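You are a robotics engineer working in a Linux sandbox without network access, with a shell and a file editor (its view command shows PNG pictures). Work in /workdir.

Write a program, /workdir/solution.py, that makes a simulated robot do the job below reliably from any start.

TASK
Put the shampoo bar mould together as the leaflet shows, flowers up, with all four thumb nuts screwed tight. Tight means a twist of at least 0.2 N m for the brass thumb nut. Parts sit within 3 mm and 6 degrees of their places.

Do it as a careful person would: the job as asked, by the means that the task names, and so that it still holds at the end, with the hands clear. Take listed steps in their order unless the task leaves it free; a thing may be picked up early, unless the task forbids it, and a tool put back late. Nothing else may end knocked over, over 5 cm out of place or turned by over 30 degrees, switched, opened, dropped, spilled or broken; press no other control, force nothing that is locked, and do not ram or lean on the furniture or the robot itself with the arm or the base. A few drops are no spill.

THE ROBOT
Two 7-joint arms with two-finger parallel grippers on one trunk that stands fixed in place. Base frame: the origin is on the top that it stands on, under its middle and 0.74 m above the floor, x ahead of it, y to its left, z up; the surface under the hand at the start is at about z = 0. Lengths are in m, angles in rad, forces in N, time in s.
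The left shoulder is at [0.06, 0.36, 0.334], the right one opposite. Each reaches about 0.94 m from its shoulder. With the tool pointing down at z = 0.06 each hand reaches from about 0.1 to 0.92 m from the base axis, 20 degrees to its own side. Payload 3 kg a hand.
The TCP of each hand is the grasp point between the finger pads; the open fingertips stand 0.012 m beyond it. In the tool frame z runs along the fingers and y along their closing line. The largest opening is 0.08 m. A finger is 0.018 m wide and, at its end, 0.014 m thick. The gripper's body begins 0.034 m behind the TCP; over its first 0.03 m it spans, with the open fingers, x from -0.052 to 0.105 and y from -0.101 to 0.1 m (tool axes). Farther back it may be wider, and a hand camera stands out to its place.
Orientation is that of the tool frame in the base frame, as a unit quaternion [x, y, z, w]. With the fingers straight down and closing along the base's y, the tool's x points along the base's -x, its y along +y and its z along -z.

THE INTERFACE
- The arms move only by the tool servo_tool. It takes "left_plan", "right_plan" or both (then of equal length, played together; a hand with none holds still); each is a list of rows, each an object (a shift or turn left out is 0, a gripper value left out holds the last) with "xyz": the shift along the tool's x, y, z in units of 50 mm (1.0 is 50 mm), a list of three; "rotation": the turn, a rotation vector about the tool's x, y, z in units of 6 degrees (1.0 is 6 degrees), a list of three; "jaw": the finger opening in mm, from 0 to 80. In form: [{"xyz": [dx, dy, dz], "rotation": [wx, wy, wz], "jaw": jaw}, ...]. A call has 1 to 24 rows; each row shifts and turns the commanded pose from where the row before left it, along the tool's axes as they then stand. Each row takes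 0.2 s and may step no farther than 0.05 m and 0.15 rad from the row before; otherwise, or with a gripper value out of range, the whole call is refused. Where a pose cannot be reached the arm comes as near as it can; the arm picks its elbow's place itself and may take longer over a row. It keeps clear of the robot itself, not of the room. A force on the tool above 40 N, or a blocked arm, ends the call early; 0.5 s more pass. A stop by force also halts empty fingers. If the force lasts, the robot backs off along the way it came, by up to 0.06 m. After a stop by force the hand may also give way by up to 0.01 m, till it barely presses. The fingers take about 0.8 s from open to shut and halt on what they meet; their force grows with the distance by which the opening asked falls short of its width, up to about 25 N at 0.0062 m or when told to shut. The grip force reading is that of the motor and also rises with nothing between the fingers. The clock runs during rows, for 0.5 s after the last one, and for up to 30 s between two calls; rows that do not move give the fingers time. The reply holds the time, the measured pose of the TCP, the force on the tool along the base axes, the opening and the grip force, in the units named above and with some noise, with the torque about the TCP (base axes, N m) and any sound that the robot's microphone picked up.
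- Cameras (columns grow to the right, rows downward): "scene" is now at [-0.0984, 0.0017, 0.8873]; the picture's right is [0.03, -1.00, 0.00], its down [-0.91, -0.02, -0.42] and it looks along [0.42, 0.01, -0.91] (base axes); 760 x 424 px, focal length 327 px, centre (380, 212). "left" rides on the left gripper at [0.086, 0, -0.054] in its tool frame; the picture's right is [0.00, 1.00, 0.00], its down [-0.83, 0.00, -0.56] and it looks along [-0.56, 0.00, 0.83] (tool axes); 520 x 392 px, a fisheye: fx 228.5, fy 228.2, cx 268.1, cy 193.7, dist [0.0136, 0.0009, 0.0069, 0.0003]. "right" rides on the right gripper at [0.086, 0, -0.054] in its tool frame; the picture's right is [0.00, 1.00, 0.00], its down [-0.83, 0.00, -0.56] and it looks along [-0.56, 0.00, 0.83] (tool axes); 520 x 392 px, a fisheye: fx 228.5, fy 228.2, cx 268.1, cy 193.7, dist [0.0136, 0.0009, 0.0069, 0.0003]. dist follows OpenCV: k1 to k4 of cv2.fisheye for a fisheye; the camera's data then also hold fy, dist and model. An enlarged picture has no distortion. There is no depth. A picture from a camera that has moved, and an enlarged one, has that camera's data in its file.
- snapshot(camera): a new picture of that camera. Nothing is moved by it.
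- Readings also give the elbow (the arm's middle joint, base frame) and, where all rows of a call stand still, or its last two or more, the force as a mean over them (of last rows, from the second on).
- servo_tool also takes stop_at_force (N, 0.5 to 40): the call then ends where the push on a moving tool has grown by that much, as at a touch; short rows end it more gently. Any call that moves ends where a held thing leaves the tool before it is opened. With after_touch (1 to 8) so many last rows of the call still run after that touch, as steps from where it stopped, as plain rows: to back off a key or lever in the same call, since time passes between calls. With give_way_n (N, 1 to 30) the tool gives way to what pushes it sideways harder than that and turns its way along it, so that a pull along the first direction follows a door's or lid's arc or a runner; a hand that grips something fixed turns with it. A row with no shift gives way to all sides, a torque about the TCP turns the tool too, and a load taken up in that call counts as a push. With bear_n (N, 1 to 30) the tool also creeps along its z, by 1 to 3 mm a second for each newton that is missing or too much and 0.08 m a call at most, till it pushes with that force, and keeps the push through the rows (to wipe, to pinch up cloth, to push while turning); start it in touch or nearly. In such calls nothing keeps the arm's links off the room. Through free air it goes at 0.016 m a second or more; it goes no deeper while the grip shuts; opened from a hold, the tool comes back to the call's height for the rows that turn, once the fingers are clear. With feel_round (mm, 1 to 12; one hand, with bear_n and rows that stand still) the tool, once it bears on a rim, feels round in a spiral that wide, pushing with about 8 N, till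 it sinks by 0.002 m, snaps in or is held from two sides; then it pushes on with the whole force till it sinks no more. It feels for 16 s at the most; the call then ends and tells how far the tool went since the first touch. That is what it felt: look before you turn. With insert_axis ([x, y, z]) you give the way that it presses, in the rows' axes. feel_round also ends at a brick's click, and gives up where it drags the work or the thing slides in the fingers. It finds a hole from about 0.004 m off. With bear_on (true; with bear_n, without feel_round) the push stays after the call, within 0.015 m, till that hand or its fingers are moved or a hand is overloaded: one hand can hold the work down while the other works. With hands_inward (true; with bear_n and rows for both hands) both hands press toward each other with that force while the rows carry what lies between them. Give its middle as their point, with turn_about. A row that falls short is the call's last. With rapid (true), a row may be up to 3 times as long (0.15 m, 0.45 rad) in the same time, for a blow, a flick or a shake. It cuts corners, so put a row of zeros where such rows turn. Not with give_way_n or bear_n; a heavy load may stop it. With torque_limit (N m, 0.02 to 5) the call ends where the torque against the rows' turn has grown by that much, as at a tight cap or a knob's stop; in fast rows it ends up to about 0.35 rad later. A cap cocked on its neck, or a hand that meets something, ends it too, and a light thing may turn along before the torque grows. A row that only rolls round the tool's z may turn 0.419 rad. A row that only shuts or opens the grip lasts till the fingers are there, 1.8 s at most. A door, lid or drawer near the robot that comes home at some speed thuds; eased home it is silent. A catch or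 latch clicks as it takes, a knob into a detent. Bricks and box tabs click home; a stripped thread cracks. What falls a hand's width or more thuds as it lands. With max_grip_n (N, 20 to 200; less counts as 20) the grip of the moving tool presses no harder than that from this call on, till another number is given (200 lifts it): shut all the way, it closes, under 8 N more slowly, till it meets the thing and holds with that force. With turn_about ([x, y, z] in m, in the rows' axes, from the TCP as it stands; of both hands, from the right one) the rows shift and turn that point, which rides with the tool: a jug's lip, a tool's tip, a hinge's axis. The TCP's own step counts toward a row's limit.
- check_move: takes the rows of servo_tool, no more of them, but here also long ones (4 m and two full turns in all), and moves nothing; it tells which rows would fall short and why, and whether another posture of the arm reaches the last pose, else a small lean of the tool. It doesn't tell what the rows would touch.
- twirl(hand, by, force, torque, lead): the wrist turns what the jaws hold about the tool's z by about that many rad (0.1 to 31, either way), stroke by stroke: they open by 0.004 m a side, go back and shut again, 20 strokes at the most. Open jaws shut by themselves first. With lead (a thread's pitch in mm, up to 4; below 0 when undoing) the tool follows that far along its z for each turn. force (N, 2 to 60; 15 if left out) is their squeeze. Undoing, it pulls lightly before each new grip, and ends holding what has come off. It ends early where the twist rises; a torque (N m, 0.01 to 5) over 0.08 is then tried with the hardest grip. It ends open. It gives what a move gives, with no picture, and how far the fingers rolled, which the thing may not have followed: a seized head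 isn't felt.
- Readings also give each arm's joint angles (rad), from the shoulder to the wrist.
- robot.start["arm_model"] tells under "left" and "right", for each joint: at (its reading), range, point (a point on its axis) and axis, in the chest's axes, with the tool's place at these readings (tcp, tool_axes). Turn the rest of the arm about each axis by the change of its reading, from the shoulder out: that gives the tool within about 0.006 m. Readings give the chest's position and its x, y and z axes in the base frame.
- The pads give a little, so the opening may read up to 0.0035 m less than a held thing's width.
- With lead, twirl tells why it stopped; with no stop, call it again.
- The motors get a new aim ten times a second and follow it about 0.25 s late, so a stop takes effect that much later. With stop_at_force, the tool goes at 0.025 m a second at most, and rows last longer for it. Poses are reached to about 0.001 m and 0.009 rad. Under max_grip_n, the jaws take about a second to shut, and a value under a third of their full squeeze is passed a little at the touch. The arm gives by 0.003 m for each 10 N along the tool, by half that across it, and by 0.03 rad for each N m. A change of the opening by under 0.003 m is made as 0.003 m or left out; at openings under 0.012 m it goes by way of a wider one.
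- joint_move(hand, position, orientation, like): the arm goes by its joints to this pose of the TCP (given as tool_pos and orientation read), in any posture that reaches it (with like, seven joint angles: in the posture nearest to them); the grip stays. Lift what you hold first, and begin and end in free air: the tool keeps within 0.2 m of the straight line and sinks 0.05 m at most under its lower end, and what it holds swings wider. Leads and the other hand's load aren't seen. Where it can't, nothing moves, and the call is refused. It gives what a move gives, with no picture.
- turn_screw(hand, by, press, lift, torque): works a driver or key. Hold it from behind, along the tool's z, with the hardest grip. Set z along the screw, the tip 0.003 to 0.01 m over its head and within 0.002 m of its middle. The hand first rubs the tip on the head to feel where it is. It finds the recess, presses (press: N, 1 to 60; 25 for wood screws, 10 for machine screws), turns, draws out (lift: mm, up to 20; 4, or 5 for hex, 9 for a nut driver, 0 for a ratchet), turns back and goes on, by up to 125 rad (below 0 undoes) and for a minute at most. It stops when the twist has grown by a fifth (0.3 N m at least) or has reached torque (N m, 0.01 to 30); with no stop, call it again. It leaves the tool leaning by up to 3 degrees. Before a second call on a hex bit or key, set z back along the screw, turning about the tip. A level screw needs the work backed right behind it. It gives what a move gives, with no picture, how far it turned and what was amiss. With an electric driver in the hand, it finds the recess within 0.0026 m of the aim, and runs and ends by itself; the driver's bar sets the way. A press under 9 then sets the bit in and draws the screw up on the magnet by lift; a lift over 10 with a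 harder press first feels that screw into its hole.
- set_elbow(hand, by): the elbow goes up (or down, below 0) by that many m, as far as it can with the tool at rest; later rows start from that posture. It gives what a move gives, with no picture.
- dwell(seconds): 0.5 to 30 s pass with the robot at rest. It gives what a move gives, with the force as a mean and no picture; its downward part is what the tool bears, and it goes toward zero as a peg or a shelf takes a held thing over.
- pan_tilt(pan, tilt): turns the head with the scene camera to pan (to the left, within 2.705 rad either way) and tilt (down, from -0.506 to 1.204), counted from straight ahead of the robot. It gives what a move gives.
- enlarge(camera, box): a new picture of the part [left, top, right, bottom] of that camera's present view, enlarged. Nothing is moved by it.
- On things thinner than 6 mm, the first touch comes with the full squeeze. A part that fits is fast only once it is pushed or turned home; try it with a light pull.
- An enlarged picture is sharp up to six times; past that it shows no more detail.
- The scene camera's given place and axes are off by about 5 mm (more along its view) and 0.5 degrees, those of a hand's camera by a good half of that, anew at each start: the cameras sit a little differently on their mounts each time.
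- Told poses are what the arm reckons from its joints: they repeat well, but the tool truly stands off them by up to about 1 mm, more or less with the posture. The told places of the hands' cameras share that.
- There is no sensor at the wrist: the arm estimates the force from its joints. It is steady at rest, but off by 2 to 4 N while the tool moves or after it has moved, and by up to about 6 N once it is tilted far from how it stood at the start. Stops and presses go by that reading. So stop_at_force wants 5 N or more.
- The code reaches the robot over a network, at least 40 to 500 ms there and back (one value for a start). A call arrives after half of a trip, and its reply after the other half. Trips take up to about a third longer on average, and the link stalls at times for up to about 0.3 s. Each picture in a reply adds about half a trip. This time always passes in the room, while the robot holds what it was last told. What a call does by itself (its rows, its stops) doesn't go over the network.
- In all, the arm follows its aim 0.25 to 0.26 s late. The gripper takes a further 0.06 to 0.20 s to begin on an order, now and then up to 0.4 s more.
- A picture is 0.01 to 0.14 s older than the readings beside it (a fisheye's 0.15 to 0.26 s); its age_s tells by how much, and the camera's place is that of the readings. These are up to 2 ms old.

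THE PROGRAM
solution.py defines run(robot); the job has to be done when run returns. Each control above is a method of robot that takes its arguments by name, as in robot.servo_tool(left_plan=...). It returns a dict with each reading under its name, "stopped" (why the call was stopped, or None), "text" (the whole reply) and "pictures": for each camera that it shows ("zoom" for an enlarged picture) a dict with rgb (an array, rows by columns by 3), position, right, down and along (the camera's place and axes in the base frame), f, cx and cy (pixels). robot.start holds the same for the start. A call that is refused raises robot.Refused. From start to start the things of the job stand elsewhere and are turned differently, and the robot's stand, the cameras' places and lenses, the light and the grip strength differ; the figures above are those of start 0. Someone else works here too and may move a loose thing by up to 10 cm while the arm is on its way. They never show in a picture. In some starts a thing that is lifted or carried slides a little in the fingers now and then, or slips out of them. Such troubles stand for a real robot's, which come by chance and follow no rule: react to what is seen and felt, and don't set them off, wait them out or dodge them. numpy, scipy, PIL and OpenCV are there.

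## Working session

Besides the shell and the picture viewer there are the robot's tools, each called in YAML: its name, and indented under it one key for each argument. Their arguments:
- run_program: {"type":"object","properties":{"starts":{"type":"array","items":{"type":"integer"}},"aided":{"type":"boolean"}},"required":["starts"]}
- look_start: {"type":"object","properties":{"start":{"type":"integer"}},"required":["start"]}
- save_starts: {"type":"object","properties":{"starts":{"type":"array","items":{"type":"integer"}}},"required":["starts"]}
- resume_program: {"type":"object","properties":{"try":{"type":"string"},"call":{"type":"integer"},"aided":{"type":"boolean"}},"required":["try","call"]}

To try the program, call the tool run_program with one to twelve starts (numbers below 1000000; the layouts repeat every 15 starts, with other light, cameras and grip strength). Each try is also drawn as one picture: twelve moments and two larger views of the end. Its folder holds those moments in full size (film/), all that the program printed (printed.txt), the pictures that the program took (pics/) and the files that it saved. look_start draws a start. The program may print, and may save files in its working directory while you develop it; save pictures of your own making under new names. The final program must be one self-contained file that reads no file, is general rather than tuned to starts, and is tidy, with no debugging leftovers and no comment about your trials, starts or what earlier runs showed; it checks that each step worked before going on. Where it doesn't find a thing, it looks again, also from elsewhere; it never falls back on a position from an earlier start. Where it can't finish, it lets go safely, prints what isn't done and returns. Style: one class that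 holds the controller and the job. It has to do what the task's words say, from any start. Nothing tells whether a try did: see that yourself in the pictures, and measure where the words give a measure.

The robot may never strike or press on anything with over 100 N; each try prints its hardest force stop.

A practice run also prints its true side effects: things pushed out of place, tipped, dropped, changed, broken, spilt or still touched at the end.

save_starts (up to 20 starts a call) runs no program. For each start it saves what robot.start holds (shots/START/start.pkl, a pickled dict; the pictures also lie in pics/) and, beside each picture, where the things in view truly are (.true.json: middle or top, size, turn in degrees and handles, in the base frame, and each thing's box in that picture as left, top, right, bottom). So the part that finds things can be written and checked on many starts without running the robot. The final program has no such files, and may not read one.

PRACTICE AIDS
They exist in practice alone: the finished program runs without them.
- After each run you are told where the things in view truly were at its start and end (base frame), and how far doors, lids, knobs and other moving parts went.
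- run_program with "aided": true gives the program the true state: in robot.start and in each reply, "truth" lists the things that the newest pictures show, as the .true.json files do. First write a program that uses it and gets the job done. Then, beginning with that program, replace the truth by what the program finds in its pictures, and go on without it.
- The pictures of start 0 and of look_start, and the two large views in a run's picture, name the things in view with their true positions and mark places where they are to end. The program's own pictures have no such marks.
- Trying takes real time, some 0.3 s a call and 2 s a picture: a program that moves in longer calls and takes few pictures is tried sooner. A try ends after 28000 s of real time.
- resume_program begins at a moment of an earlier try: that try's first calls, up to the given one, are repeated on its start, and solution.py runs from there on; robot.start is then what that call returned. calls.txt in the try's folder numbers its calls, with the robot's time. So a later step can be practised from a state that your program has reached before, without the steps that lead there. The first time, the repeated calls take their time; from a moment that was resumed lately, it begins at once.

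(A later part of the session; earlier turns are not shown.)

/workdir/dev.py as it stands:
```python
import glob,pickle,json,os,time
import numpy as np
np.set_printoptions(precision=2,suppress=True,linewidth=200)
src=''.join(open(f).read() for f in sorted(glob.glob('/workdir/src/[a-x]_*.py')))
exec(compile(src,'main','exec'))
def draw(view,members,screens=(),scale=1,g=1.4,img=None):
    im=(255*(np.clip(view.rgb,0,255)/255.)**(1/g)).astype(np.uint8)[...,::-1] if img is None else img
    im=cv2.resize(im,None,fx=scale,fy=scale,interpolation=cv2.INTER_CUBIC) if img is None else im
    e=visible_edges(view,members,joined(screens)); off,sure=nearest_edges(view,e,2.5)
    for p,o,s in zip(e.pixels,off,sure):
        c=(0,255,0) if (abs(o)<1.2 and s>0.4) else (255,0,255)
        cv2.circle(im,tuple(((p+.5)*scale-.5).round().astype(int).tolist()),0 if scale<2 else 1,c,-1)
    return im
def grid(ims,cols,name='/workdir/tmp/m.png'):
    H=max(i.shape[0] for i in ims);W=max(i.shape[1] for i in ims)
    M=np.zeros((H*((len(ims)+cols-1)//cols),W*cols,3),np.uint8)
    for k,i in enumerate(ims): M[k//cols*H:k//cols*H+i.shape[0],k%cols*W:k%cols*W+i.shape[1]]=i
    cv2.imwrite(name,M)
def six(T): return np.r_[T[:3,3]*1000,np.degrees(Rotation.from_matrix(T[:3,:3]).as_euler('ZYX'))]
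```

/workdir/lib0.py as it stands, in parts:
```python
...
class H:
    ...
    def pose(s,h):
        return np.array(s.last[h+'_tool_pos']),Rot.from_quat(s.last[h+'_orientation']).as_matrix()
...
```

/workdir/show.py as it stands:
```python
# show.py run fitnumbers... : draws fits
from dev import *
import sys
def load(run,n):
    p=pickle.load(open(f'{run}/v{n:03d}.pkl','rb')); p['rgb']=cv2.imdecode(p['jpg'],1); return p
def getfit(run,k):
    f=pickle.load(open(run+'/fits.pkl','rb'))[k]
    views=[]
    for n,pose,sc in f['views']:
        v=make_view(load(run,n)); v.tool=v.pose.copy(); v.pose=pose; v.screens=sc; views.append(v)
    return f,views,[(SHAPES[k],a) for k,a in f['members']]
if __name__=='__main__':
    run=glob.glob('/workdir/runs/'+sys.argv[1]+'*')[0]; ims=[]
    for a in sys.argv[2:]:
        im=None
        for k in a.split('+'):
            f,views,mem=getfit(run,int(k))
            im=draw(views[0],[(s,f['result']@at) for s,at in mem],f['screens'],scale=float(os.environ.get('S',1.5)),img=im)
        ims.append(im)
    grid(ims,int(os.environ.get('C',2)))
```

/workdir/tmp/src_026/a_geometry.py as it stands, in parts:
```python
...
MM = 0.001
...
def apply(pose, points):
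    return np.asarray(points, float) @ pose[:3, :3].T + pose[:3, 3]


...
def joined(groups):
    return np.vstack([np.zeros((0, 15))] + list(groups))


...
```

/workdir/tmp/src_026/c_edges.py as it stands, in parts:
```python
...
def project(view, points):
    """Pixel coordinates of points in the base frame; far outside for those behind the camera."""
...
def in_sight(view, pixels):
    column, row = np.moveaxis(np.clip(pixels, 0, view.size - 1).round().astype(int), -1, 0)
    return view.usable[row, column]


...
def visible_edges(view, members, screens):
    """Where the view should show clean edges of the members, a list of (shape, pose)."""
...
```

run_program:
  starts: [165,166,167,168,169,170,171,172,173,175,177,178]
  aided: true

```text
start 165: the program ran to its end; ended at 1295 s after 622 calls; force stops 0; side effects: none; picture: runs/026_start165/film.png
truly, at the start (base frame, m): mould base middle [0.307, 0.104, 0.053], turned 167.0 degrees; flower plate middle [0.428, -0.07, 0.013], turned 0.0 degrees; short wall middle [0.368, 0.372, 0.034], turned 0.0 degrees; long wall middle [0.368, 0.28, 0.031], turned 0.0 degrees; short divider middle [0.428, -0.205, 0.026], turned 0.0 degrees; clamp bar middle [0.458, 0.498, 0.014], turned -18.0 degrees; flower plate middle [0.428, -0.148, 0.013], turned 0.0 degrees; short wall middle [0.368, 0.418, 0.034], turned 0.0 degrees; long wall middle [0.368, 0.326, 0.031], turned 0.0 degrees; short divider middle [0.428, -0.252, 0.026], turned 0.0 degrees; clamp bar middle [0.308, -0.15, 0.014], turned -90.0 degrees; long divider middle [0.493, 0.11, 0.031], turned -90.0 degrees; brass thumb nut middle [0.269, -0.045, 0.015], turned -5.0 degrees; brass thumb nut middle [0.121, -0.136, 0.007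], turned 20.0 degrees; brass thumb nut middle [0.241, -0.32, 0.007], turned 108.0 degrees; brass thumb nut middle [0.125, -0.241, 0.007], turned 83.0 degrees
truly, at the end (base frame, m): mould base middle [0.308, 0.103, 0.053], turned 166.0 degrees; flower plate middle [0.302, 0.078, 0.033], turned 166.0 degrees; short wall middle [0.226, 0.124, 0.049], turned -104.0 degrees; long wall middle [0.295, 0.047, 0.051], turned 166.0 degrees; short divider middle [0.282, 0.11, 0.056], turned 76.0 degrees; clamp bar middle [0.405, 0.08, 0.08], turned -103.0 degrees; flower plate middle [0.314, 0.13, 0.033], turned 166.0 degrees; short wall middle [0.391, 0.083, 0.049], turned -104.0 degrees; long wall middle [0.322, 0.16, 0.051], turned 166.0 degrees; short divider middle [0.334, 0.097, 0.056], turned -104.0 degrees; clamp bar middle [0.211, 0.127, 0.08], turned -103.0 degrees; long divider middle [0.308, 0.103, 0.051], turned 166.0 degrees; brass thumb nut middle [0.193, 0.053, 0.093], turned 124.0 degrees; brass thumb nut middle [0.387, 0.006, 0.093], turned 83.0 degrees; brass thumb nut middle [0.228, 0.201, 0.093], turned -46.0 degrees; brass thumb nut middle [0.423, 0.154, 0.093], turned 16.0 degrees
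mishap at call 232 fill clamp bar : the clamp bar can't be fitted as it is held
fitted 15 calls 622 views 161 time 1294.6

start 166: the program ran to its end; ended at 1358 s after 736 calls; force stops 0; side effects: none; picture: runs/026_start166/film.png
truly, at the start (base frame, m): mould base middle [0.284, 0.112, 0.053], turned 97.0 degrees; flower plate middle [0.428, -0.07, 0.013], turned 0.0 degrees; short wall middle [0.368, 0.372, 0.034], turned 0.0 degrees; long wall middle [0.368, 0.28, 0.031], turned 0.0 degrees; short divider middle [0.428, -0.205, 0.026], turned 0.0 degrees; clamp bar middle [0.379, 0.505, 0.014], turned 7.0 degrees; flower plate middle [0.428, -0.148, 0.013], turned 0.0 degrees; short wall middle [0.368, 0.418, 0.034], turned 0.0 degrees; long wall middle [0.368, 0.326, 0.031], turned 0.0 degrees; short divider middle [0.428, -0.252, 0.026], turned 0.0 degrees; clamp bar middle [0.308, -0.15, 0.014], turned -90.0 degrees; long divider middle [0.493, 0.11, 0.031], turned -90.0 degrees; brass thumb nut middle [0.097, -0.019, 0.007], turned -63.0 degrees; brass thumb nut middle [0.231, -0.155, 0.015], turned -76.0 degrees; brass thumb nut middle [0.273, -0.324, 0.007], turned -179.0 degrees; brass thumb nut middle [0.164, -0.176, 0.007], turned 29.0 degrees
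truly, at the end (base frame, m): mould base middle [0.285, 0.111, 0.053], turned 96.0 degrees; flower plate middle [0.258, 0.108, 0.033], turned -84.0 degrees; short wall middle [0.276, 0.196, 0.048], turned 6.0 degrees; long wall middle [0.342, 0.117, 0.051], turned 96.0 degrees; short divider middle [0.283, 0.138, 0.056], turned -174.0 degrees; clamp bar middle [0.294, 0.012, 0.081], turned -174.0 degrees; flower plate middle [0.312, 0.114, 0.033], turned 96.0 degrees; short wall middle [0.293, 0.027, 0.049], turned 6.0 degrees; long wall middle [0.227, 0.106, 0.051], turned -84.0 degrees; short divider middle [0.288, 0.085, 0.056], turned 6.0 degrees; clamp bar middle [0.275, 0.211, 0.08], turned -174.0 degrees; long divider middle [0.285, 0.111, 0.051], turned -84.0 degrees; brass thumb nut middle [0.097, -0.019, 0.007], turned -63.0 degrees; brass thumb nut middle [0.199, 0.203, 0.093], turned 112.0 degrees; brass thumb nut middle [0.219, 0.004, 0.095], turned 152.0 degrees; brass thumb nut middle [0.35, 0.218, 0.093], turned -119.0 degrees
mishap at call 517 fill thumb nut : no thumb nut is found that can be taken
mishap at call 549 fill thumb nut : no thumb nut is found that can be taken
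mishap at call 580 fill thumb nut : no thumb nut is found that can be taken
mishap at call 611 fill thumb nut : no thumb nut is found that can be taken
mishap at call 642 fill thumb nut : no thumb nut is found that can be taken
mishap at call 673 fill thumb nut : no thumb nut is found that can be taken
mishap at call 704 fill thumb nut : no thumb nut is found that can be taken
mishap at call 735 fill thumb nut : no thumb nut is found that can be taken
Stopped, as no thumb nut is found that can be taken. Not done: fit a thumb nut; tighten a thumb nut; tighten a thumb nut
fitted 14 calls 736 views 255 time 1358.4

start 167: the program ran to its end; ended at 1088 s after 630 calls; force stops 0; side effects: none; picture: runs/026_start167/film.png
truly, at the start (base frame, m): mould base middle [0.283, 0.11, 0.053], turned -90.0 degrees; flower plate middle [0.378, -0.07, 0.013], turned 0.0 degrees; short wall middle [0.318, 0.372, 0.034], turned 0.0 degrees; long wall middle [0.318, 0.28, 0.031], turned 0.0 degrees; short divider middle [0.378, -0.205, 0.026], turned 0.0 degrees; clamp bar middle [0.318, 0.468, 0.014], turned 0.0 degrees; flower plate middle [0.378, -0.148, 0.013], turned 0.0 degrees; short wall middle [0.318, 0.418, 0.034], turned 0.0 degrees; long wall middle [0.318, 0.326, 0.031], turned 0.0 degrees; short divider middle [0.378, -0.252, 0.026], turned 0.0 degrees; clamp bar middle [0.232, -0.133, 0.014], turned -83.0 degrees; long divider middle [0.443, 0.11, 0.031], turned -90.0 degrees; brass thumb nut middle [0.117, -0.011, 0.007], turned 167.0 degrees; brass thumb nut middle [0.111, -0.101, 0.007], turned -30.0 degrees; brass thumb nut middle [0.195, -0.315, 0.007], turned 115.0 degrees; brass thumb nut middle [0.248, -0.319, 0.007],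 turned -174.0 degrees
truly, at the end (base frame, m): mould base middle [0.276, 0.118, 0.053], turned -93.0 degrees; flower plate middle [0.248, 0.121, 0.033], turned -93.0 degrees; short wall middle [0.281, 0.203, 0.049], turned 177.0 degrees; long wall middle [0.333, 0.115, 0.051], turned 86.0 degrees; short divider middle [0.273, 0.092, 0.056], turned 177.0 degrees; clamp bar middle [0.27, 0.019, 0.08], turned -3.0 degrees; flower plate middle [0.302, 0.117, 0.033], turned -93.0 degrees; short wall middle [0.27, 0.034, 0.049], turned -3.0 degrees; long wall middle [0.218, 0.122, 0.051], turned 87.0 degrees; short divider middle [0.276, 0.146, 0.056], turned -3.0 degrees; clamp bar middle [0.282, 0.218, 0.08], turned -3.0 degrees; long divider middle [0.275, 0.119, 0.051], turned -93.0 degrees; brass thumb nut middle [0.206, 0.223, 0.093], turned 134.0 degrees; brass thumb nut middle [0.358, 0.213, 0.093], turned -39.0 degrees; brass thumb nut middle [0.346, 0.014, 0.093], turned -165.0 degrees; brass thumb nut middle [0.194, 0.023, 0.093], turned 164.0 degrees
fitted 15 calls 630 views 161 time 1087.5

start 168: the program ran to its end; ended at 1237 s after 693 calls; force stops 0; side effects: none; picture: runs/026_start168/film.png
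truly, at the start (base frame, m): mould base middle [0.271, 0.143, 0.053], turned -48.0 degrees; flower plate middle [0.428, -0.07, 0.013], turned 0.0 degrees; short wall middle [0.368, 0.372, 0.034], turned 0.0 degrees; long wall middle [0.458, 0.096, 0.031], turned 96.0 degrees; short divider middle [0.428, -0.205, 0.026], turned 0.0 degrees; clamp bar middle [0.371, 0.501, 0.014], turned -3.0 degrees; flower plate middle [0.428, -0.148, 0.013], turned 0.0 degrees; short wall middle [0.368, 0.418, 0.034], turned 0.0 degrees; long wall middle [0.368, 0.326, 0.031], turned 0.0 degrees; short divider middle [0.428, -0.252, 0.026], turned 0.0 degrees; clamp bar middle [0.308, -0.15, 0.014], turned -90.0 degrees; long divider middle [0.493, 0.11, 0.031], turned -90.0 degrees; brass thumb nut middle [0.135, -0.047, 0.007], turned -92.0 degrees; brass thumb nut middle [0.214, -0.125, 0.015], turned 72.0 degrees; brass thumb nut middle [0.251, -0.285, 0.015], turned -4.0 degrees; brass thumb nut middle [0.213, -0.191, 0.015], turned -146.0 degrees
truly, at the end (base frame, m): mould base middle [0.266, 0.097, 0.053], turned -55.0 degrees; flower plate middle [0.244, 0.081, 0.033], turned -55.0 degrees; short wall middle [0.315, 0.027, 0.049], turned 35.0 degrees; long wall middle [0.314, 0.13, 0.051], turned -55.0 degrees; short divider middle [0.251, 0.119, 0.056], turned 35.0 degrees; clamp bar middle [0.324, 0.016, 0.08], turned -145.0 degrees; flower plate middle [0.288, 0.112, 0.033], turned 125.0 degrees; short wall middle [0.218, 0.166, 0.049], turned 35.0 degrees; long wall middle [0.219, 0.063, 0.051], turned -55.0 degrees; short divider middle [0.282, 0.075, 0.056], turned -145.0 degrees; clamp bar middle [0.209, 0.179, 0.08], turned -145.0 degrees; long divider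 middle [0.267, 0.097, 0.051], turned -55.0 degrees; brass thumb nut middle [0.147, 0.135, 0.093], turned 123.0 degrees; brass thumb nut middle [0.271, 0.222, 0.093], turned 84.0 degrees; brass thumb nut middle [0.261, -0.029, 0.093], turned -65.0 degrees; brass thumb nut middle [0.386, 0.058, 0.093], turned -54.0 degrees
mishap at call 80 fill short wall : the arm was held up on its way
mishap at call 395 fill thumb nut : the thumb nut isn't where it was
mishap at call 480 screw thumb nut : the base isn't where it was
fitted 15 calls 693 views 185 time 1237.0

start 169: the program ran to its end; ended at 1163 s after 671 calls; force stops 0; side effects: none; picture: runs/026_start169/film.png
truly, at the start (base frame, m): mould base middle [0.325, 0.096, 0.053], turned 163.0 degrees; flower plate middle [0.428, -0.07, 0.013], turned 0.0 degrees; short wall middle [0.368, 0.372, 0.034], turned 0.0 degrees; long wall middle [0.368, 0.28, 0.031], turned 0.0 degrees; short divider middle [0.428, -0.205, 0.026], turned 0.0 degrees; clamp bar middle [0.329, 0.499, 0.014], turned -166.0 degrees; flower plate middle [0.473, -0.157, 0.013], turned -5.0 degrees; short wall middle [0.368, 0.418, 0.034], turned 0.0 degrees; long wall middle [0.368, 0.326, 0.031], turned 0.0 degrees; short divider middle [0.428, -0.252, 0.026], turned 0.0 degrees; clamp bar middle [0.308, -0.15, 0.014], turned -90.0 degrees; long divider middle [0.493, 0.11, 0.031], turned -90.0 degrees; brass thumb nut middle [0.071, 0.043, 0.007], turned 13.0 degrees; brass thumb nut middle [0.262, -0.105, 0.015], turned -40.0 degrees; brass thumb nut middle [0.058, -0.233, 0.007], turned 116.0 degrees; brass thumb nut middle [0.199, -0.17, 0.01], turned 154.0 degrees
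truly, at the end (base frame, m): mould base middle [0.32, 0.098, 0.053], turned 164.0 degrees; flower plate middle [0.312, 0.072, 0.033], turned -16.0 degrees; short wall middle [0.238, 0.121, 0.049], turned 74.0 degrees; long wall middle [0.304, 0.042, 0.051], turned -16.0 degrees; short divider middle [0.294, 0.106, 0.056], turned 74.0 degrees; clamp bar middle [0.416, 0.071, 0.08], turned 74.0 degrees; flower plate middle [0.327, 0.124, 0.033], turned -16.0 degrees; short wall middle [0.402, 0.075, 0.049], turned 74.0 degrees; long wall middle [0.335, 0.154, 0.051], turned -16.0 degrees; short divider middle [0.346, 0.091, 0.056], turned -106.0 degrees; clamp bar middle [0.223, 0.125, 0.08], turned -106.0 degrees; long divider middle [0.32, 0.098, 0.051], turned -16.0 degrees; brass thumb nut middle [0.437, 0.144, 0.093], turned -69.0 degrees; brass thumb nut middle [0.203, 0.052, 0.093], turned 36.0 degrees; brass thumb nut middle [0.396, -0.003, 0.093], turned 110.0 degrees; brass thumb nut middle [0.245, 0.198, 0.093], turned 170.0 degrees
mishap at call 247 fill clamp bar : the clamp bar can't be fitted as it is held
mishap at call 257 fill clamp bar : the clamp bar can't be fitted as it is held
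fitted 15 calls 671 views 177 time 1163.3

start 170: the program ran to its end; ended at 1125 s after 642 calls; force stops 0; side effects: none; picture: runs/026_start170/film.png
truly, at the start (base frame, m): mould base middle [0.291, 0.049, 0.053], turned -99.0 degrees; flower plate middle [0.428, -0.12, 0.013], turned 0.0 degrees; short wall middle [0.368, 0.322, 0.034], turned 0.0 degrees; long wall middle [0.368, 0.23, 0.031], turned 0.0 degrees; short divider middle [0.428, -0.255, 0.026], turned 0.0 degrees; clamp bar middle [0.401, 0.451, 0.014], turned -5.0 degrees; flower plate middle [0.428, -0.198, 0.013], turned 0.0 degrees; short wall middle [0.368, 0.368, 0.034], turned 0.0 degrees; long wall middle [0.368, 0.276, 0.031], turned 0.0 degrees; short divider middle [0.428, -0.302, 0.026], turned 0.0 degrees; clamp bar middle [0.308, -0.2, 0.014], turned -90.0 degrees; long divider middle [0.493, 0.06, 0.031], turned -90.0 degrees; brass thumb nut middle [0.246, -0.11, 0.015], turned -90.0 degrees; brass thumb nut middle [0.172, -0.134, 0.007], turned 0.0 degrees; brass thumb nut middle [0.279, -0.339, 0.015], turned 39.0 degrees; brass thumb nut middle [0.119, -0.213, 0.007], turned 18.0 degrees
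truly, at the end (base frame, m): mould base middle [0.289, 0.047, 0.053], turned -98.0 degrees; flower plate middle [0.316, 0.043, 0.033], turned -98.0 degrees; short wall middle [0.277, -0.037, 0.049], turned 172.0 degrees; long wall middle [0.231, 0.056, 0.051], turned 82.0 degrees; short divider middle [0.285, 0.021, 0.056], turned 172.0 degrees; clamp bar middle [0.274, -0.052, 0.08], turned -8.0 degrees; flower plate middle [0.262, 0.051, 0.033], turned 82.0 degrees; short wall middle [0.301, 0.131, 0.049], turned 172.0 degrees; long wall middle [0.347, 0.039, 0.051], turned -98.0 degrees; short divider middle [0.292, 0.074, 0.056], turned -8.0 degrees; clamp bar middle [0.303, 0.145, 0.08], turned -8.0 degrees; long divider middle [0.289, 0.048, 0.051], turned -98.0 degrees; brass thumb nut middle [0.378, 0.135, 0.093], turned 118.0 degrees; brass thumb nut middle [0.35, -0.063, 0.093], turned -98.0 degrees; brass thumb nut middle [0.2, -0.042, 0.093], turned 143.0 degrees; brass thumb nut middle [0.228, 0.156, 0.093], turned -140.0 degrees
fitted 15 calls 642 views 170 time 1125.3

start 171: the program ran to its end; ended at 1116 s after 638 calls; force stops 0; side effects: none; picture: runs/026_start171/film.png
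truly, at the start (base frame, m): mould base middle [0.29, 0.124, 0.053], turned 167.0 degrees; flower plate middle [0.428, -0.07, 0.013], turned 0.0 degrees; short wall middle [0.368, 0.372, 0.034], turned 0.0 degrees; long wall middle [0.368, 0.28, 0.031], turned 0.0 degrees; short divider middle [0.428, -0.205, 0.026], turned 0.0 degrees; clamp bar middle [0.436, 0.521, 0.01], turned 0.0 degrees; flower plate middle [0.428, -0.148, 0.013], turned 0.0 degrees; short wall middle [0.368, 0.418, 0.034], turned 0.0 degrees; long wall middle [0.368, 0.326, 0.031], turned 0.0 degrees; short divider middle [0.428, -0.252, 0.026], turned 0.0 degrees; clamp bar middle [0.308, -0.15, 0.014], turned -90.0 degrees; long divider middle [0.493, 0.11, 0.031], turned -90.0 degrees; brass thumb nut middle [0.209, -0.064, 0.015], turned -67.0 degrees; brass thumb nut middle [0.246, -0.12, 0.015], turned -90.0 degrees; brass thumb nut middle [0.154, -0.183, 0.007], turned -39.0 degrees; brass thumb nut middle [0.247, -0.323, 0.007], turned -64.0 degrees
truly, at the end (base frame, m): mould base middle [0.292, 0.123, 0.053], turned 166.0 degrees; flower plate middle [0.286, 0.096, 0.033], turned -14.0 degrees; short wall middle [0.21, 0.144, 0.049], turned 76.0 degrees; long wall middle [0.278, 0.066, 0.051], turned 166.0 degrees; short divider middle [0.266, 0.129, 0.056], turned 76.0 degrees; clamp bar middle [0.389, 0.099, 0.08], turned -104.0 degrees; flower plate middle [0.299, 0.149, 0.033], turned -14.0 degrees; short wall middle [0.374, 0.102, 0.049], turned -104.0 degrees; long wall middle [0.307, 0.179, 0.051], turned -14.0 degrees; short divider middle [0.319, 0.116, 0.056], turned -104.0 degrees; clamp bar middle [0.195, 0.147, 0.08], turned -104.0 degrees; long divider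 middle [0.293, 0.122, 0.051], turned -14.0 degrees; brass thumb nut middle [0.214, 0.221, 0.093], turned -42.0 degrees; brass thumb nut middle [0.176, 0.074, 0.093], turned -14.0 degrees; brass thumb nut middle [0.37, 0.025, 0.093], turned -173.0 degrees; brass thumb nut middle [0.408, 0.172, 0.093], turned -48.0 degrees
fitted 15 calls 638 views 172 time 1115.5

start 172: the program ran to its end; ended at 443 s after 221 calls; force stops 0; side effects: none; picture: runs/026_start172/film.png
truly, at the start (base frame, m): mould base middle [0.274, 0.1, 0.053], turned 18.0 degrees; flower plate middle [0.428, -0.07, 0.013], turned 0.0 degrees; short wall middle [0.368, 0.372, 0.034], turned 0.0 degrees; long wall middle [0.368, 0.28, 0.031], turned 0.0 degrees; short divider middle [0.428, -0.205, 0.026], turned 0.0 degrees; clamp bar middle [0.458, 0.509, 0.014], turned -8.0 degrees; flower plate middle [0.428, -0.148, 0.013], turned 0.0 degrees; short wall middle [0.368, 0.418, 0.034], turned 0.0 degrees; long wall middle [0.368, 0.326, 0.031], turned 0.0 degrees; short divider middle [0.428, -0.252, 0.026], turned 0.0 degrees; clamp bar middle [0.316, -0.132, 0.014], turned 93.0 degrees; long divider middle [0.493, 0.11, 0.031], turned -90.0 degrees; brass thumb nut middle [0.246, -0.06, 0.015], turned -90.0 degrees; brass thumb nut middle [0.13, -0.102, 0.007], turned -17.0 degrees; brass thumb nut middle [0.311, -0.299, 0.009], turned -103.0 degrees; brass thumb nut middle [0.239, -0.324, 0.007], turned 79.0 degrees
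truly, at the end (base frame, m): mould base middle [0.274, 0.1, 0.053], turned 18.0 degrees; flower plate middle [0.283, 0.075, 0.033], turned 19.0 degrees; short wall middle [0.368, 0.372, 0.034], turned 0.0 degrees; long wall middle [0.368, 0.28, 0.031], turned 0.0 degrees; short divider middle [0.428, -0.205, 0.026], turned 0.0 degrees; clamp bar middle [0.458, 0.509, 0.014], turned -8.0 degrees; flower plate middle [0.379, 0.066, 0.052], turned 17.0 degrees; short wall middle [0.368, 0.418, 0.034], turned 0.0 degrees; long wall middle [0.368, 0.326, 0.031], turned 0.0 degrees; short divider middle [0.428, -0.252, 0.026], turned 0.0 degrees; clamp bar middle [0.316, -0.132, 0.014], turned 93.0 degrees; long divider middle [0.493, 0.11, 0.031], turned -90.0 degrees; brass thumb nut middle [0.246, -0.06, 0.015], turned -90.0 degrees; brass thumb nut middle [0.13, -0.102, 0.007], turned -17.0 degrees; brass thumb nut middle [0.311, -0.299, 0.009], turned -103.0 degrees; brass thumb nut middle [0.239, -0.324, 0.007], turned 79.0 degrees
mishap at call 52 fill flower plate : the flower plate isn't where it was
mishap at call 70 fill flower plate : the arm was held up on its way
mishap at call 102 fill flower plate : no flower plate is found that can be taken
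mishap at call 133 fill flower plate : no flower plate is found that can be taken
mishap at call 164 fill flower plate : no flower plate is found that can be taken
mishap at call 203 fill flower plate : the hand was held up on its way
recovery failed at call 204 the hand was held up on its way
mishap at call 214 fill flower plate : the hand was held up on its way
Stopped, as the hand was held up on its way. Not done: fit a flower plate; fit a short wall; fit a short wall; fit a long wall; fit a long wall; fit a long divider; fit a short divider; fit a short divider; fit a clamp bar; fit a clamp bar; fit a thumb nut; run down a thumb nut; fit a thumb nut; tighten a thumb nut; tighten a thumb nut; fit a thumb nut; run down a thumb nut; fit a thumb nut; tighten a thumb nut; tighten a thumb nut
mishap at call 215 clear_away  : the hand was held up on its way
fitted 1 calls 221 views 102 time 441.5

start 173: the program ran to its end; ended at 839 s after 561 calls; force stops 0; side effects: none; picture: runs/026_start173/film.png
truly, at the start (base frame, m): mould base middle [0.333, 0.01, 0.053], turned -90.0 degrees; flower plate middle [0.428, -0.17, 0.013], turned 0.0 degrees; short wall middle [0.368, 0.272, 0.034], turned 0.0 degrees; long wall middle [0.368, 0.18, 0.031], turned 0.0 degrees; short divider middle [0.428, -0.305, 0.026], turned 0.0 degrees; clamp bar middle [0.412, 0.408, 0.014], turned -167.0 degrees; flower plate middle [0.428, -0.248, 0.013], turned 0.0 degrees; short wall middle [0.368, 0.318, 0.034], turned 0.0 degrees; long wall middle [0.368, 0.226, 0.031], turned 0.0 degrees; short divider middle [0.428, -0.352, 0.026], turned 0.0 degrees; clamp bar middle [0.308, -0.25, 0.014], turned -90.0 degrees; long divider middle [0.493, 0.01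, 0.031], turned -90.0 degrees; brass thumb nut middle [0.088, -0.1, 0.007], turned 100.0 degrees; brass thumb nut middle [0.219, -0.24, 0.015], turned -93.0 degrees; brass thumb nut middle [0.199, -0.377, 0.009], turned -9.0 degrees; brass thumb nut middle [0.249, -0.291, 0.015], turned -83.0 degrees
truly, at the end (base frame, m): mould base middle [0.335, 0.007, 0.053], turned -91.0 degrees; flower plate middle [0.307, 0.007, 0.033], turned -91.0 degrees; short wall middle [0.336, 0.092, 0.049], turned 179.0 degrees; long wall middle [0.277, 0.007, 0.051], turned 89.0 degrees; short divider middle [0.336, 0.033, 0.056], turned 179.0 degrees; clamp bar middle [0.337, 0.106, 0.08], turned 179.0 degrees; flower plate middle [0.362, 0.006, 0.033], turned -91.0 degrees; short wall middle [0.334, -0.078, 0.049], turned 179.0 degrees; long wall middle [0.393, 0.006, 0.051], turned -91.0 degrees; short divider middle [0.336, -0.021, 0.056], turned -1.0 degrees; clamp bar middle [0.333, -0.094, 0.081], turned 179.0 degrees; long divider middle [0.335, 0.006, 0.051], turned -91.0 degrees; brass thumb nut middle [0.257, -0.092, 0.095], turned 85.0 degrees; brass thumb nut middle [0.26, 0.108, 0.093], turned -18.0 degrees; brass thumb nut middle [0.199, -0.378, 0.009], turned -9.0 degrees; brass thumb nut middle [0.412, 0.106, 0.093], turned 91.0 degrees
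mishap at call 524 fill thumb nut : no thumb nut is found that can be taken
mishap at call 531 fill thumb nut : no thumb nut is found that can be taken
mishap at call 536 fill thumb nut : no thumb nut is found that can be taken
mishap at call 541 fill thumb nut : no thumb nut is found that can be taken
mishap at call 546 fill thumb nut : no thumb nut is found that can be taken
mishap at call 551 fill thumb nut : no thumb nut is found that can be taken
mishap at call 556 fill thumb nut : no thumb nut is found that can be taken
mishap at call 561 fill thumb nut : no thumb nut is found that can be taken
Stopped, as no thumb nut is found that can be taken. Not done: fit a thumb nut; tighten a thumb nut; tighten a thumb nut
fitted 14 calls 561 views 179 time 818.5

start 175: the program ran to its end; ended at 1414 s after 671 calls; force stops 0; side effects: none; picture: runs/026_start175/film.png
truly, at the start (base frame, m): mould base middle [0.333, 0.01, 0.053], turned -90.0 degrees; flower plate middle [0.428, -0.17, 0.013], turned 0.0 degrees; short wall middle [0.368, 0.272, 0.034], turned 0.0 degrees; long wall middle [0.39, 0.18, 0.031], turned -171.0 degrees; short divider middle [0.428, -0.305, 0.026], turned 0.0 degrees; clamp bar middle [0.399, 0.393, 0.014], turned 156.0 degrees; flower plate middle [0.428, -0.248, 0.013], turned 0.0 degrees; short wall middle [0.368, 0.318, 0.034], turned 0.0 degrees; long wall middle [0.368, 0.226, 0.031], turned 0.0 degrees; short divider middle [0.428, -0.352, 0.026], turned 0.0 degrees; clamp bar middle [0.308, -0.25, 0.014], turned -90.0 degrees; long divider middle [0.493, 0.01, 0.031], turned -90.0 degrees; brass thumb nut middle [0.268, -0.156, 0.015], turned 83.0 degrees; brass thumb nut middle [0.135, -0.187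, 0.007], turned 175.0 degrees; brass thumb nut middle [0.258, -0.399, 0.009], turned -140.0 degrees; brass thumb nut middle [0.27, -0.309, 0.015], turned 166.0 degrees
truly, at the end (base frame, m): mould base middle [0.338, 0.009, 0.053], turned -93.0 degrees; flower plate middle [0.311, 0.011, 0.033], turned -93.0 degrees; short wall middle [0.342, 0.094, 0.049], turned 177.0 degrees; long wall middle [0.396, 0.006, 0.051], turned -93.0 degrees; short divider middle [0.34, 0.036, 0.056], turned 177.0 degrees; clamp bar middle [0.333, -0.091, 0.08], turned -3.0 degrees; flower plate middle [0.365, 0.008, 0.033], turned 87.0 degrees; short wall middle [0.334, -0.076, 0.049], turned -3.0 degrees; long wall middle [0.28, 0.012, 0.051], turned 87.0 degrees; short divider middle [0.337, -0.018, 0.056], turned 177.0 degrees; clamp bar middle [0.343, 0.109, 0.08], turned -3.0 degrees; long divider middle [0.338, 0.009, 0.051], turned -93.0 degrees; brass thumb nut middle [0.257, -0.087, 0.093], turned 177.0 degrees; brass thumb nut middle [0.419, 0.105, 0.093], turned 73.0 degrees; brass thumb nut middle [0.409, -0.094, 0.093], turned -63.0 degrees; brass thumb nut middle [0.267, 0.113, 0.093], turned 136.0 degrees
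fitted 15 calls 671 views 177 time 1413.5

start 177: the program ran to its end; ended at 1135 s after 631 calls; force stops 0; side effects: none; picture: runs/026_start177/film.png
truly, at the start (base frame, m): mould base middle [0.333, 0.11, 0.053], turned -90.0 degrees; flower plate middle [0.428, -0.07, 0.013], turned 0.0 degrees; short wall middle [0.368, 0.372, 0.034], turned 0.0 degrees; long wall middle [0.368, 0.28, 0.031], turned 0.0 degrees; short divider middle [0.428, -0.205, 0.026], turned 0.0 degrees; clamp bar middle [0.368, 0.468, 0.014], turned 0.0 degrees; flower plate middle [0.428, -0.148, 0.013], turned 0.0 degrees; short wall middle [0.368, 0.418, 0.034], turned 0.0 degrees; long wall middle [0.368, 0.326, 0.031], turned 0.0 degrees; short divider middle [0.428, -0.252, 0.026], turned 0.0 degrees; clamp bar middle [0.308, -0.15, 0.014], turned -90.0 degrees; long divider middle [0.493, 0.11, 0.031], turned -90.0 degrees; brass thumb nut middle [0.163, 0.019, 0.007], turned 158.0 degrees; brass thumb nut middle [0.245, -0.097, 0.015], turned -44.0 degrees; brass thumb nut middle [0.199, -0.254, 0.009], turned -53.0 degrees; brass thumb nut middle [0.273, -0.32, 0.007], turned -60.0 degrees
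truly, at the end (base frame, m): mould base middle [0.332, 0.109, 0.053], turned -89.0 degrees; flower plate middle [0.305, 0.109, 0.033], turned -89.0 degrees; short wall middle [0.333, 0.024, 0.049], turned 1.0 degrees; long wall middle [0.274, 0.108, 0.051], turned 91.0 degrees; short divider middle [0.331, 0.136, 0.056], turned 1.0 degrees; clamp bar middle [0.333, 0.009, 0.081], turned -179.0 degrees; flower plate middle [0.359, 0.109, 0.033], turned -89.0 degrees; short wall middle [0.331, 0.194, 0.049], turned -179.0 degrees; long wall middle [0.39, 0.11, 0.051], turned -89.0 degrees; short divider middle [0.331, 0.082, 0.056], turned -179.0 degrees; clamp bar middle [0.331, 0.209, 0.08], turned 1.0 degrees; long divider middle [0.331, 0.109, 0.051], turned -89.0 degrees; brass thumb nut middle [0.254, 0.208, 0.093], turned -35.0 degrees; brass thumb nut middle [0.406, 0.21, 0.093], turned -142.0 degrees; brass thumb nut middle [0.24, 0.307, 0.02], turned 150.0 degrees; brass thumb nut middle [0.257, 0.008, 0.095], turned 63.0 degrees
mishap at call 468 fill thumb nut : the hand was held up on its way
mishap at call 480 fill thumb nut : the thumb nut isn't where it was
recovery failed at call 481 the hand was held up on its way
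mishap at call 513 fill thumb nut : no thumb nut is found that can be taken
mishap at call 544 fill thumb nut : no thumb nut is found that can be taken
mishap at call 585 fill thumb nut : the thumb nut isn't in the fingers
mishap at call 598 fill thumb nut : the thumb nut isn't where it was
mishap at call 630 fill thumb nut : no thumb nut is found that can be taken
Stopped, as no thumb nut is found that can be taken. Not done: fit a thumb nut; tighten a thumb nut; tighten a thumb nut
fitted 14 calls 631 views 200 time 1134.6

start 178: the program ran to its end; ended at 1076 s after 609 calls; force stops 0; side effects: none; picture: runs/026_start178/film.png
truly, at the start (base frame, m): mould base middle [0.314, 0.12, 0.053], turned -26.0 degrees; flower plate middle [0.428, -0.07, 0.013], turned 0.0 degrees; short wall middle [0.368, 0.372, 0.034], turned 0.0 degrees; long wall middle [0.368, 0.28, 0.031], turned 0.0 degrees; short divider middle [0.428, -0.205, 0.026], turned 0.0 degrees; clamp bar middle [0.368, 0.468, 0.014], turned 0.0 degrees; flower plate middle [0.428, -0.148, 0.013], turned 0.0 degrees; short wall middle [0.368, 0.418, 0.034], turned 0.0 degrees; long wall middle [0.368, 0.326, 0.031], turned 0.0 degrees; short divider middle [0.428, -0.252, 0.026], turned 0.0 degrees; clamp bar middle [0.308, -0.15, 0.014], turned -90.0 degrees; long divider middle [0.493, 0.11, 0.031], turned -90.0 degrees; brass thumb nut middle [0.12, 0.007, 0.007], turned -177.0 degrees; brass thumb nut middle [0.244, -0.106, 0.015], turned -168.0 degrees; brass thumb nut middle [0.242, -0.226, 0.015], turned 79.0 degrees; brass thumb nut middle [0.096, -0.159, 0.007], turned 34.0 degrees
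truly, at the end (base frame, m): mould base middle [0.311, 0.124, 0.053], turned -27.0 degrees; flower plate middle [0.299, 0.099, 0.033], turned -27.0 degrees; short wall middle [0.235, 0.163, 0.049], turned 63.0 degrees; long wall middle [0.285, 0.072, 0.051], turned 153.0 degrees; short divider middle [0.287, 0.137, 0.056], turned 64.0 degrees; clamp bar middle [0.4, 0.079, 0.08], turned -117.0 degrees; flower plate middle [0.323, 0.148, 0.033], turned -27.0 degrees; short wall middle [0.387, 0.086, 0.049], turned -117.0 degrees; long wall middle [0.337, 0.176, 0.051], turned -27.0 degrees; short divider middle [0.335, 0.112, 0.056], turned 64.0 degrees; clamp bar middle [0.222, 0.169, 0.08], turned -117.0 degrees; long divider middle [0.311, 0.125, 0.051], turned -27.0 degrees; brass thumb nut middle [0.188, 0.101, 0.093], turned 178.0 degrees; brass thumb nut middle [0.256, 0.237, 0.093], turned 75.0 degrees; brass thumb nut middle [0.366, 0.011, 0.093], turned -38.0 degrees; brass thumb nut middle [0.435, 0.147, 0.093], turned 177.0 degrees
mishap at call 228 fill short divider : the short divider can't be fitted as it is held
mishap at call 333 fill thumb nut : the thumb nut isn't where it was
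fitted 15 calls 609 views 168 time 1076.1
```

```bash
cd /workdir && export PYTHONPATH=$PYTHONPATH:.:tmp OMP_NUM_THREADS=1 && L=runs/026_start166/log.txt; grep -n "SURVEY\|MISHAP" $L | head -5 | cut -c1-200; awk 'NR<=140' $L | grep -v "fit#" | cut -c1-190 | sed -n 8,50p; grep "fit#" $L | head -150 | grep nut | cut -c1-220 | head -30
```

```text
307:SURVEY missing ['thumb nut']
1138:MISHAP no thumb nut is found that can be taken [([0.097, -0.019, 0.007], -63.0, 0), ([0.199, 0.203, 0.093], 112.0, 0), ([0.219, 0.004, 0.095], 152.0, 0), ([0.35, 0.218, 0.093], -119.0, 0)]
1488:SURVEY missing ['thumb nut']
1489:MISHAP no thumb nut is found that can be taken [([0.097, -0.019, 0.007], -63.0, 0), ([0.199, 0.203, 0.093], 112.0, 0), ([0.219, 0.004, 0.095], 152.0, 0), ([0.35, 0.218, 0.093], -119.0, 0)]
1837:SURVEY missing ['thumb nut']
  16 26.8s joint r [ 283.7  112.7  209.6 -165.3   -0.1    0.1] w 80.1 F [ 2.  -0.1  0.5] T [0.0, 0.29, 0.07]  
  18 30.0s joint r [283.6 112.7 209.4 104.7  -0.2  -0. ] w 80.1 F [1.  0.  0.7] T [-0.09, 0.0, -0.04]  
  20 33.3s joint r [283.4 112.4 209.5  14.4   0.1   0.1] w 80.1 F [ 1.   1.  -0.7] T [-0.07, 0.16, -0.05]  
MOUNT right [ 1.  -1.6 -2.6 -0.1 -0.1  0. ] [283.8 112.2   8.2 -83.6   0.1  -0. ]
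  22 37.0s joint r [ 533.8 -385.6  598.5    2.4    4.4    8.8] w 80.1 F [ 1.4 -0.3  0.9] T [0.09, 0.08, -0.16]  
  28 53.4s joint r [270.4  -0.1 249.6 179.9  -0.1  -0.2] w 80.1 F [0.7 0.9 0.3] T [-0.38, 0.11, -0.04]  
  29 54.3s servo r [270.4   0.  249.7 179.9  -0.1  -0.2] w 80.1 F [1.  1.  0.5] T [-0.37, 0.12, -0.03]  
    fit#18 v11,12,13,14 find_part thumb nut [ 230.3 -155.6    8.2    0.    -0.    -0. ] d [ 0.3 -1.6  0.  -0.  -0.   0. ] sup 0.77 sure 0.71 n 35 truth-est [ 0.7  0.6 -0.2] yaw -76.0 tilt 0
    fit#19 v11,12,13,14 find_part thumb nut [ 272.6 -324.8    0.    -0.    -0.1   -0. ] d [ 4.6 -4.8  0.  -0.  -0.1 -0. ] sup 0.76 sure 0.65 n 72 truth-est [ 0.4  0.8 -0. ] yaw 1.0 tilt 0
    fit#20 v11,12,13,14 find_part thumb nut [ 163.  -176.2    0.     0.    -0.    -0. ] d [ 3.  -2.2  0.  -0.  -0.  -0. ] sup 0.82 sure 0.75 n 37 truth-est [ 1.   0.2 -0. ] yaw 29.0 tilt 0
    fit#21 v11,12,13,14 find_part thumb nut [ 96.9 -18.6  -0.   -0.    0.   -0. ] d [-3.1 -0.6 -0.  -0.   0.  -0. ] sup 0.52 sure 0.45 n 37 truth-est [ 0.1 -0.4  0. ] yaw -63.0 tilt 0
    fit#22 v11,12,13,14 find_part thumb nut [ 96.8 -18.6   0.    0.    0.   -0. ] d [ 9.9 -0.   0.  -0.   0.   0. ] sup 0.52 sure 0.50 n 37 truth-est [ 0.2 -0.4 -0. ] yaw -63.0 tilt 0
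    fit#23 v11,12,13,14 find_part thumb nut [ 96.8 -18.6   0.   -0.    0.   -0. ] d [ 4.9 -0.   0.  -0.   0.  -0. ] sup 0.52 sure 0.49 n 37 truth-est [ 0.2 -0.4 -0. ] yaw -63.0 tilt 0
    fit#24 v11,12,13,14 find_part thumb nut [ 96.8 -18.6  -0.   -0.   -0.   -0. ] d [-5. -0. -0. -0. -0. -0.] sup 0.52 sure 0.47 n 37 truth-est [ 0.2 -0.4  0. ] yaw -63.0 tilt 0
    fit#25 v11,12,13,14 find_part thumb nut [103.7 -16.3  -0.    0.   -0.   -0. ] d [-3.2  2.3 -0.  -0.  -0.   0. ] sup 0.27 sure 0.22 n 37 truth-est [-6.7 -2.7  0. ] yaw -63.0 tilt 0
    fit#26 v11,12,13,14 find_part thumb nut [324.1 337.6  54.4  -0.   -0.1   0. ] d [-9.9  9.6 -0.   0.  -0.  -0. ] sup 0.17 sure 0.12 n 60 truth-est [-227.1 -356.6  -54.4] yaw -63.0 tilt 0
    fit#27 v11,12,13,14 find_part thumb nut [321.3 324.7  53.3   1.   -0.6 -40.6] d [-12.8  -3.8  -0.3  -0.1  -0.5   1. ] sup 0.20 sure 0.14 n 55 truth-est [-224.1 -348.2  -51.6] yaw -64.0 tilt 0
    fit#28 v11,12,13,14 find_part thumb nut [306.7 337.5  54.5  -0.   -0.1   0. ] d [-1.3  9.5  0.1  0.  -0.  -0. ] sup 0.18 sure 0.12 n 76 truth-est [-209.7 -356.5  -54.5] yaw -63.0 tilt 0
    fit#29 v11,12,13,14 find_part thumb nut [294.2 324.8  53.2   0.7  -0.5 -40.4] d [-13.8  -3.6  -0.3   0.1  -0.4   0.7] sup 0.24 sure 0.17 n 61 truth-est [-197.1 -348.4  -51.5] yaw -63.7 tilt 0
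    fit#30 v11,12,13,14 find_part thumb nut [372.  325.8  54.6  -0.   -0.1   0. ] d [ 4.  -2.2  0.1  0.  -0.  -0. ] sup 0.22 sure 0.20 n 40 truth-est [-275.  -344.8  -54.6] yaw -63.0 tilt 0
    fit#31 v11,12,13,14 find_part thumb nut [358.9 324.8  53.4   0.5  -0.4 -40.5] d [-9.1 -3.7 -0.3  0.1 -0.2  0.5] sup 0.18 sure 0.12 n 32 truth-est [-261.8 -348.3  -51.7] yaw -63.5 tilt 0
    fit#32 v11,12,13,14 find_part thumb nut [378.7 337.7  54.4  -0.   -0.1   0. ] d [-11.3   9.7  -0.1  -0.   -0.   -0. ] sup 0.18 sure 0.12 n 39 truth-est [-281.7 -356.7  -54.4] yaw -63.0 tilt 0
    fit#33 v11,12,13,14 find_part thumb nut [381.6 324.6  53.4   0.5  -0.4 -40.6] d [-8.4 -3.9 -0.3 -0.1 -0.3  0.5] sup 0.11 sure 0.06 n 31 truth-est [-284.6 -348.1  -51.8] yaw -63.5 tilt 0
    fit#34 v11,12,13,14 find_part thumb nut [341.2 325.8  54.3   0.   -0.1   0. ] d [-6.8 -2.2 -0.2  0.  -0.   0. ] sup 0.24 sure 0.22 n 40 truth-est [-244.2 -344.8  -54.3] yaw -63.0 tilt 0
    fit#35 v11,12,13,14 find_part thumb nut [330.9 324.1  53.2   0.9  -0.5 -40.8] d [-17.1  -4.3  -0.4  -0.2  -0.4   0.9] sup 0.20 sure 0.15 n 39 truth-est [-233.8 -347.7  -51.5] yaw -63.9 tilt 0
    fit#36 v11,12,13,14 find_part thumb nut [415.7 325.4  54.3  -0.   -0.1   0. ] d [-10.3  -2.6  -0.3  -0.   -0.   -0. ] sup 0.18 sure 0.13 n 38 truth-est [-318.7 -344.4  -54.3] yaw -63.0 tilt 0
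    fit#37 v11,12,13,14 find_part thumb nut [412.9 324.6  53.4   0.4  -0.3 -40.7] d [-13.1  -3.9  -0.4  -0.2  -0.2   0.4] sup 0.33 sure 0.29 n 31 truth-est [-315.8 -348.1  -51.7] yaw -63.4 tilt 0
    fit#38 v11,12,13,14 find_part thumb nut [394.5 325.8  54.3   0.   -0.1   0. ] d [-9.5 -2.2 -0.3  0.  -0.   0. ] sup 0.23 sure 0.21 n 39 truth-est [-297.5 -344.8  -54.3] yaw -63.0 tilt 0
    fit#39 v11,12,13,14 find_part thumb nut [399.5 324.6  53.6   0.3  -0.2 -40.5] d [-4.5 -3.8 -0.2  0.1 -0.1  0.3] sup 0.24 sure 0.17 n 31 truth-est [-302.4 -348.1  -51.9] yaw -63.3 tilt 0
    fit#40 v11,12,13,14 find_part thumb nut [432.4 325.9  54.4   0.   -0.1   0. ] d [-7.6 -2.1 -0.2  0.  -0.   0. ] sup 0.13 sure 0.10 n 37 truth-est [-335.4 -344.9  -54.4] yaw -63.0 tilt 0
    fit#41 v11,12,13,14 find_part thumb nut [430.6 324.8  53.5   0.5  -0.4 -40.5] d [-9.4 -3.7 -0.3  0.  -0.2  0.5] sup 0.17 sure 0.12 n 30 truth-est [-333.6 -348.3  -51.8] yaw -63.5 tilt 0
    fit#42 v11,12,13,14 find_part thumb nut [ 82.  -18.3  -0.   -0.   -0.    0. ] d [-4.  -0.3 -0.   0.  -0.  -0. ] sup 0.32 sure 0.29 n 37 truth-est [15.  -0.7  0. ] yaw -63.0 tilt 0
    fit#43 v11,12,13,14 find_part thumb nut [263.2 318.5  54.    0.   -0.1   0.1] d [-8.8 -9.5 -0.3  0.  -0.   0. ] sup 0.23 sure 0.22 n 77 truth-est [-166.2 -337.5  -54. ] yaw -63.0 tilt 0
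    fit#44 v11,12,13,14 find_part thumb nut [261.8 324.8  53.2   0.5  -0.4 -40.4] d [-10.2  -3.7  -0.3   0.2  -0.2   0.5] sup 0.29 sure 0.25 n 62 truth-est [-164.7 -348.3  -51.5] yaw -63.5 tilt 0
    fit#61 v11,12,13,14 find_part thumb nut [348.4 327.2  53.5  -0.3  -0.3  40.5] d [-7.7  2.6 -0.1 -0.  -0.1 -0.3] sup 0.18 sure 0.17 n 40 truth-est [-251.3 -341.6  -51.8] yaw -62.7 tilt 0
    fit#62 v11,12,13,14 find_part thumb nut [346.7 316.5  54.1  -0.   -0.1   0. ] d [-9.3 -8.5 -0.3 -0.  -0.  -0. ] sup 0.27 sure 0.21 n 40 truth-est [-249.7 -335.5  -54.1] yaw -63.0 tilt 0
    fit#63 v11,12,13,14 find_part thumb nut [349.7 327.6  50.3  -0.2  -0.2  40.4] d [-6.3  8.  -0.  -0.1 -0.1 -0.2] sup 0.24 sure 0.22 n 40 truth-est [-252.7 -342.   -48.6] yaw -62.8 tilt 0
```

```bash
cd /workdir && export PYTHONPATH=$PYTHONPATH:.:tmp OMP_NUM_THREADS=1 && L=runs/026_start166/log.txt; grep "fit#" $L | grep "find_part thumb nut \[ *9[0-9]\.[0-9] *-[12][0-9]\." | awk '!s[$2]++' | cut -c1-170 | head -8; cat > tmp/crop.py <<'E'
# crop.py run size fit#... : enlarged crops round fitted things
from show import *
run=glob.glob('/workdir/runs/'+sys.argv[1]+'*')[0]; size=float(sys.argv[2])*MM; out=[]
for k in sys.argv[3:]:
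    f,views,mem=getfit(run,int(k)); c=apply(f['result'],mem[0][0].middle)
    for v in views:
        p=project(v,c)
        if not in_sight(v,p) or (p<0).any() or (p>v.size).any(): continue
        r=np.linalg.norm(project(v,c+size*v.pose[:3,0])-p); s=200/r
        A=np.array([[s,0,200-s*p[0]],[0,s,200-s*p[1]]])
        im=cv2.warpAffine((255*(v.rgb/255)**(1/1.4)).astype(np.uint8)[...,::-1].copy(),A,(400,400),flags=cv2.INTER_CUBIC)
        out.append(im.copy())
        e=visible_edges(v,[(m,f['result']@at) for m,at in mem],joined(f['screens']))
        for q in e.pixels: cv2.circle(im,tuple(int(x) for x in A@[*q,1]),1,(0,255,0),-1)
        cv2.putText(im,k,(5,20),0,0.7,(0,255,255),2); out.append(im)
grid(out,4)
E
python tmp/crop.py 026_start166 30 21 20 $(grep "fit#" $L | grep "find_part thumb nut \[ *9[0-9]\.[0-9] *-[12][0-9]\." | awk '!s[$2]++' | sed -n 2,3p | sed 's/.*fit#\([0-9]*\).*/\1/')
```

```text
    fit#21 v11,12,13,14 find_part thumb nut [ 96.9 -18.6  -0.   -0.    0.   -0. ] d [-3.1 -0.6 -0.  -0.   0.  -0. ] sup 0.52 sure 0.45 n 37 truth-est [ 0.1 -0.4  0. ] yaw
    fit#661 v144,145,146,147 find_part thumb nut [ 96.9 -18.5  -0.   -0.   -0.    0. ] d [-3.1 -0.5 -0.   0.  -0.  -0. ] sup 0.50 sure 0.46 n 37 truth-est [ 0.1 -0.5  0. 
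    fit#995 v160,161,162,163 find_part thumb nut [ 96.9 -18.3  -0.    0.   -0.    0. ] d [-3.1 -0.3 -0.   0.  -0.   0. ] sup 0.50 sure 0.47 n 37 truth-est [ 0.1 -0.7  0. 
    fit#1330 v176,177,178,179 find_part thumb nut [ 96.9 -18.5   0.   -0.    0.    0. ] d [ 4.9  0.   0.   0.   0.  -0. ] sup 0.52 sure 0.49 n 37 truth-est [ 0.1 -0.5 -0.
    fit#1648 v192,193,194,195 find_part thumb nut [ 96.9 -18.5  -0.   -0.   -0.    0. ] d [-3.1 -0.5 -0.   0.  -0.  -0. ] sup 0.50 sure 0.45 n 37 truth-est [ 0.1 -0.5  0.
    fit#1969 v208,209,210,211 find_part thumb nut [ 96.9 -18.5   0.    0.   -0.   -0. ] d [-3.1 -0.5  0.  -0.  -0.   0. ] sup 0.51 sure 0.49 n 37 truth-est [ 0.1 -0.5 -0.
    fit#2312 v224,225,226,227 find_part thumb nut [ 96.9 -18.5   0.    0.   -0.    0. ] d [-1.1 -0.5  0.   0.  -0.   0. ] sup 0.49 sure 0.46 n 37 truth-est [ 0.1 -0.5 -0.
    fit#2659 v240,241,242,243 find_part thumb nut [ 96.9 -18.4  -0.   -0.   -0.    0. ] d [-3.1 -0.4 -0.   0.  -0.  -0. ] sup 0.48 sure 0.46 n 37 truth-est [ 0.1 -0.6  0.
```

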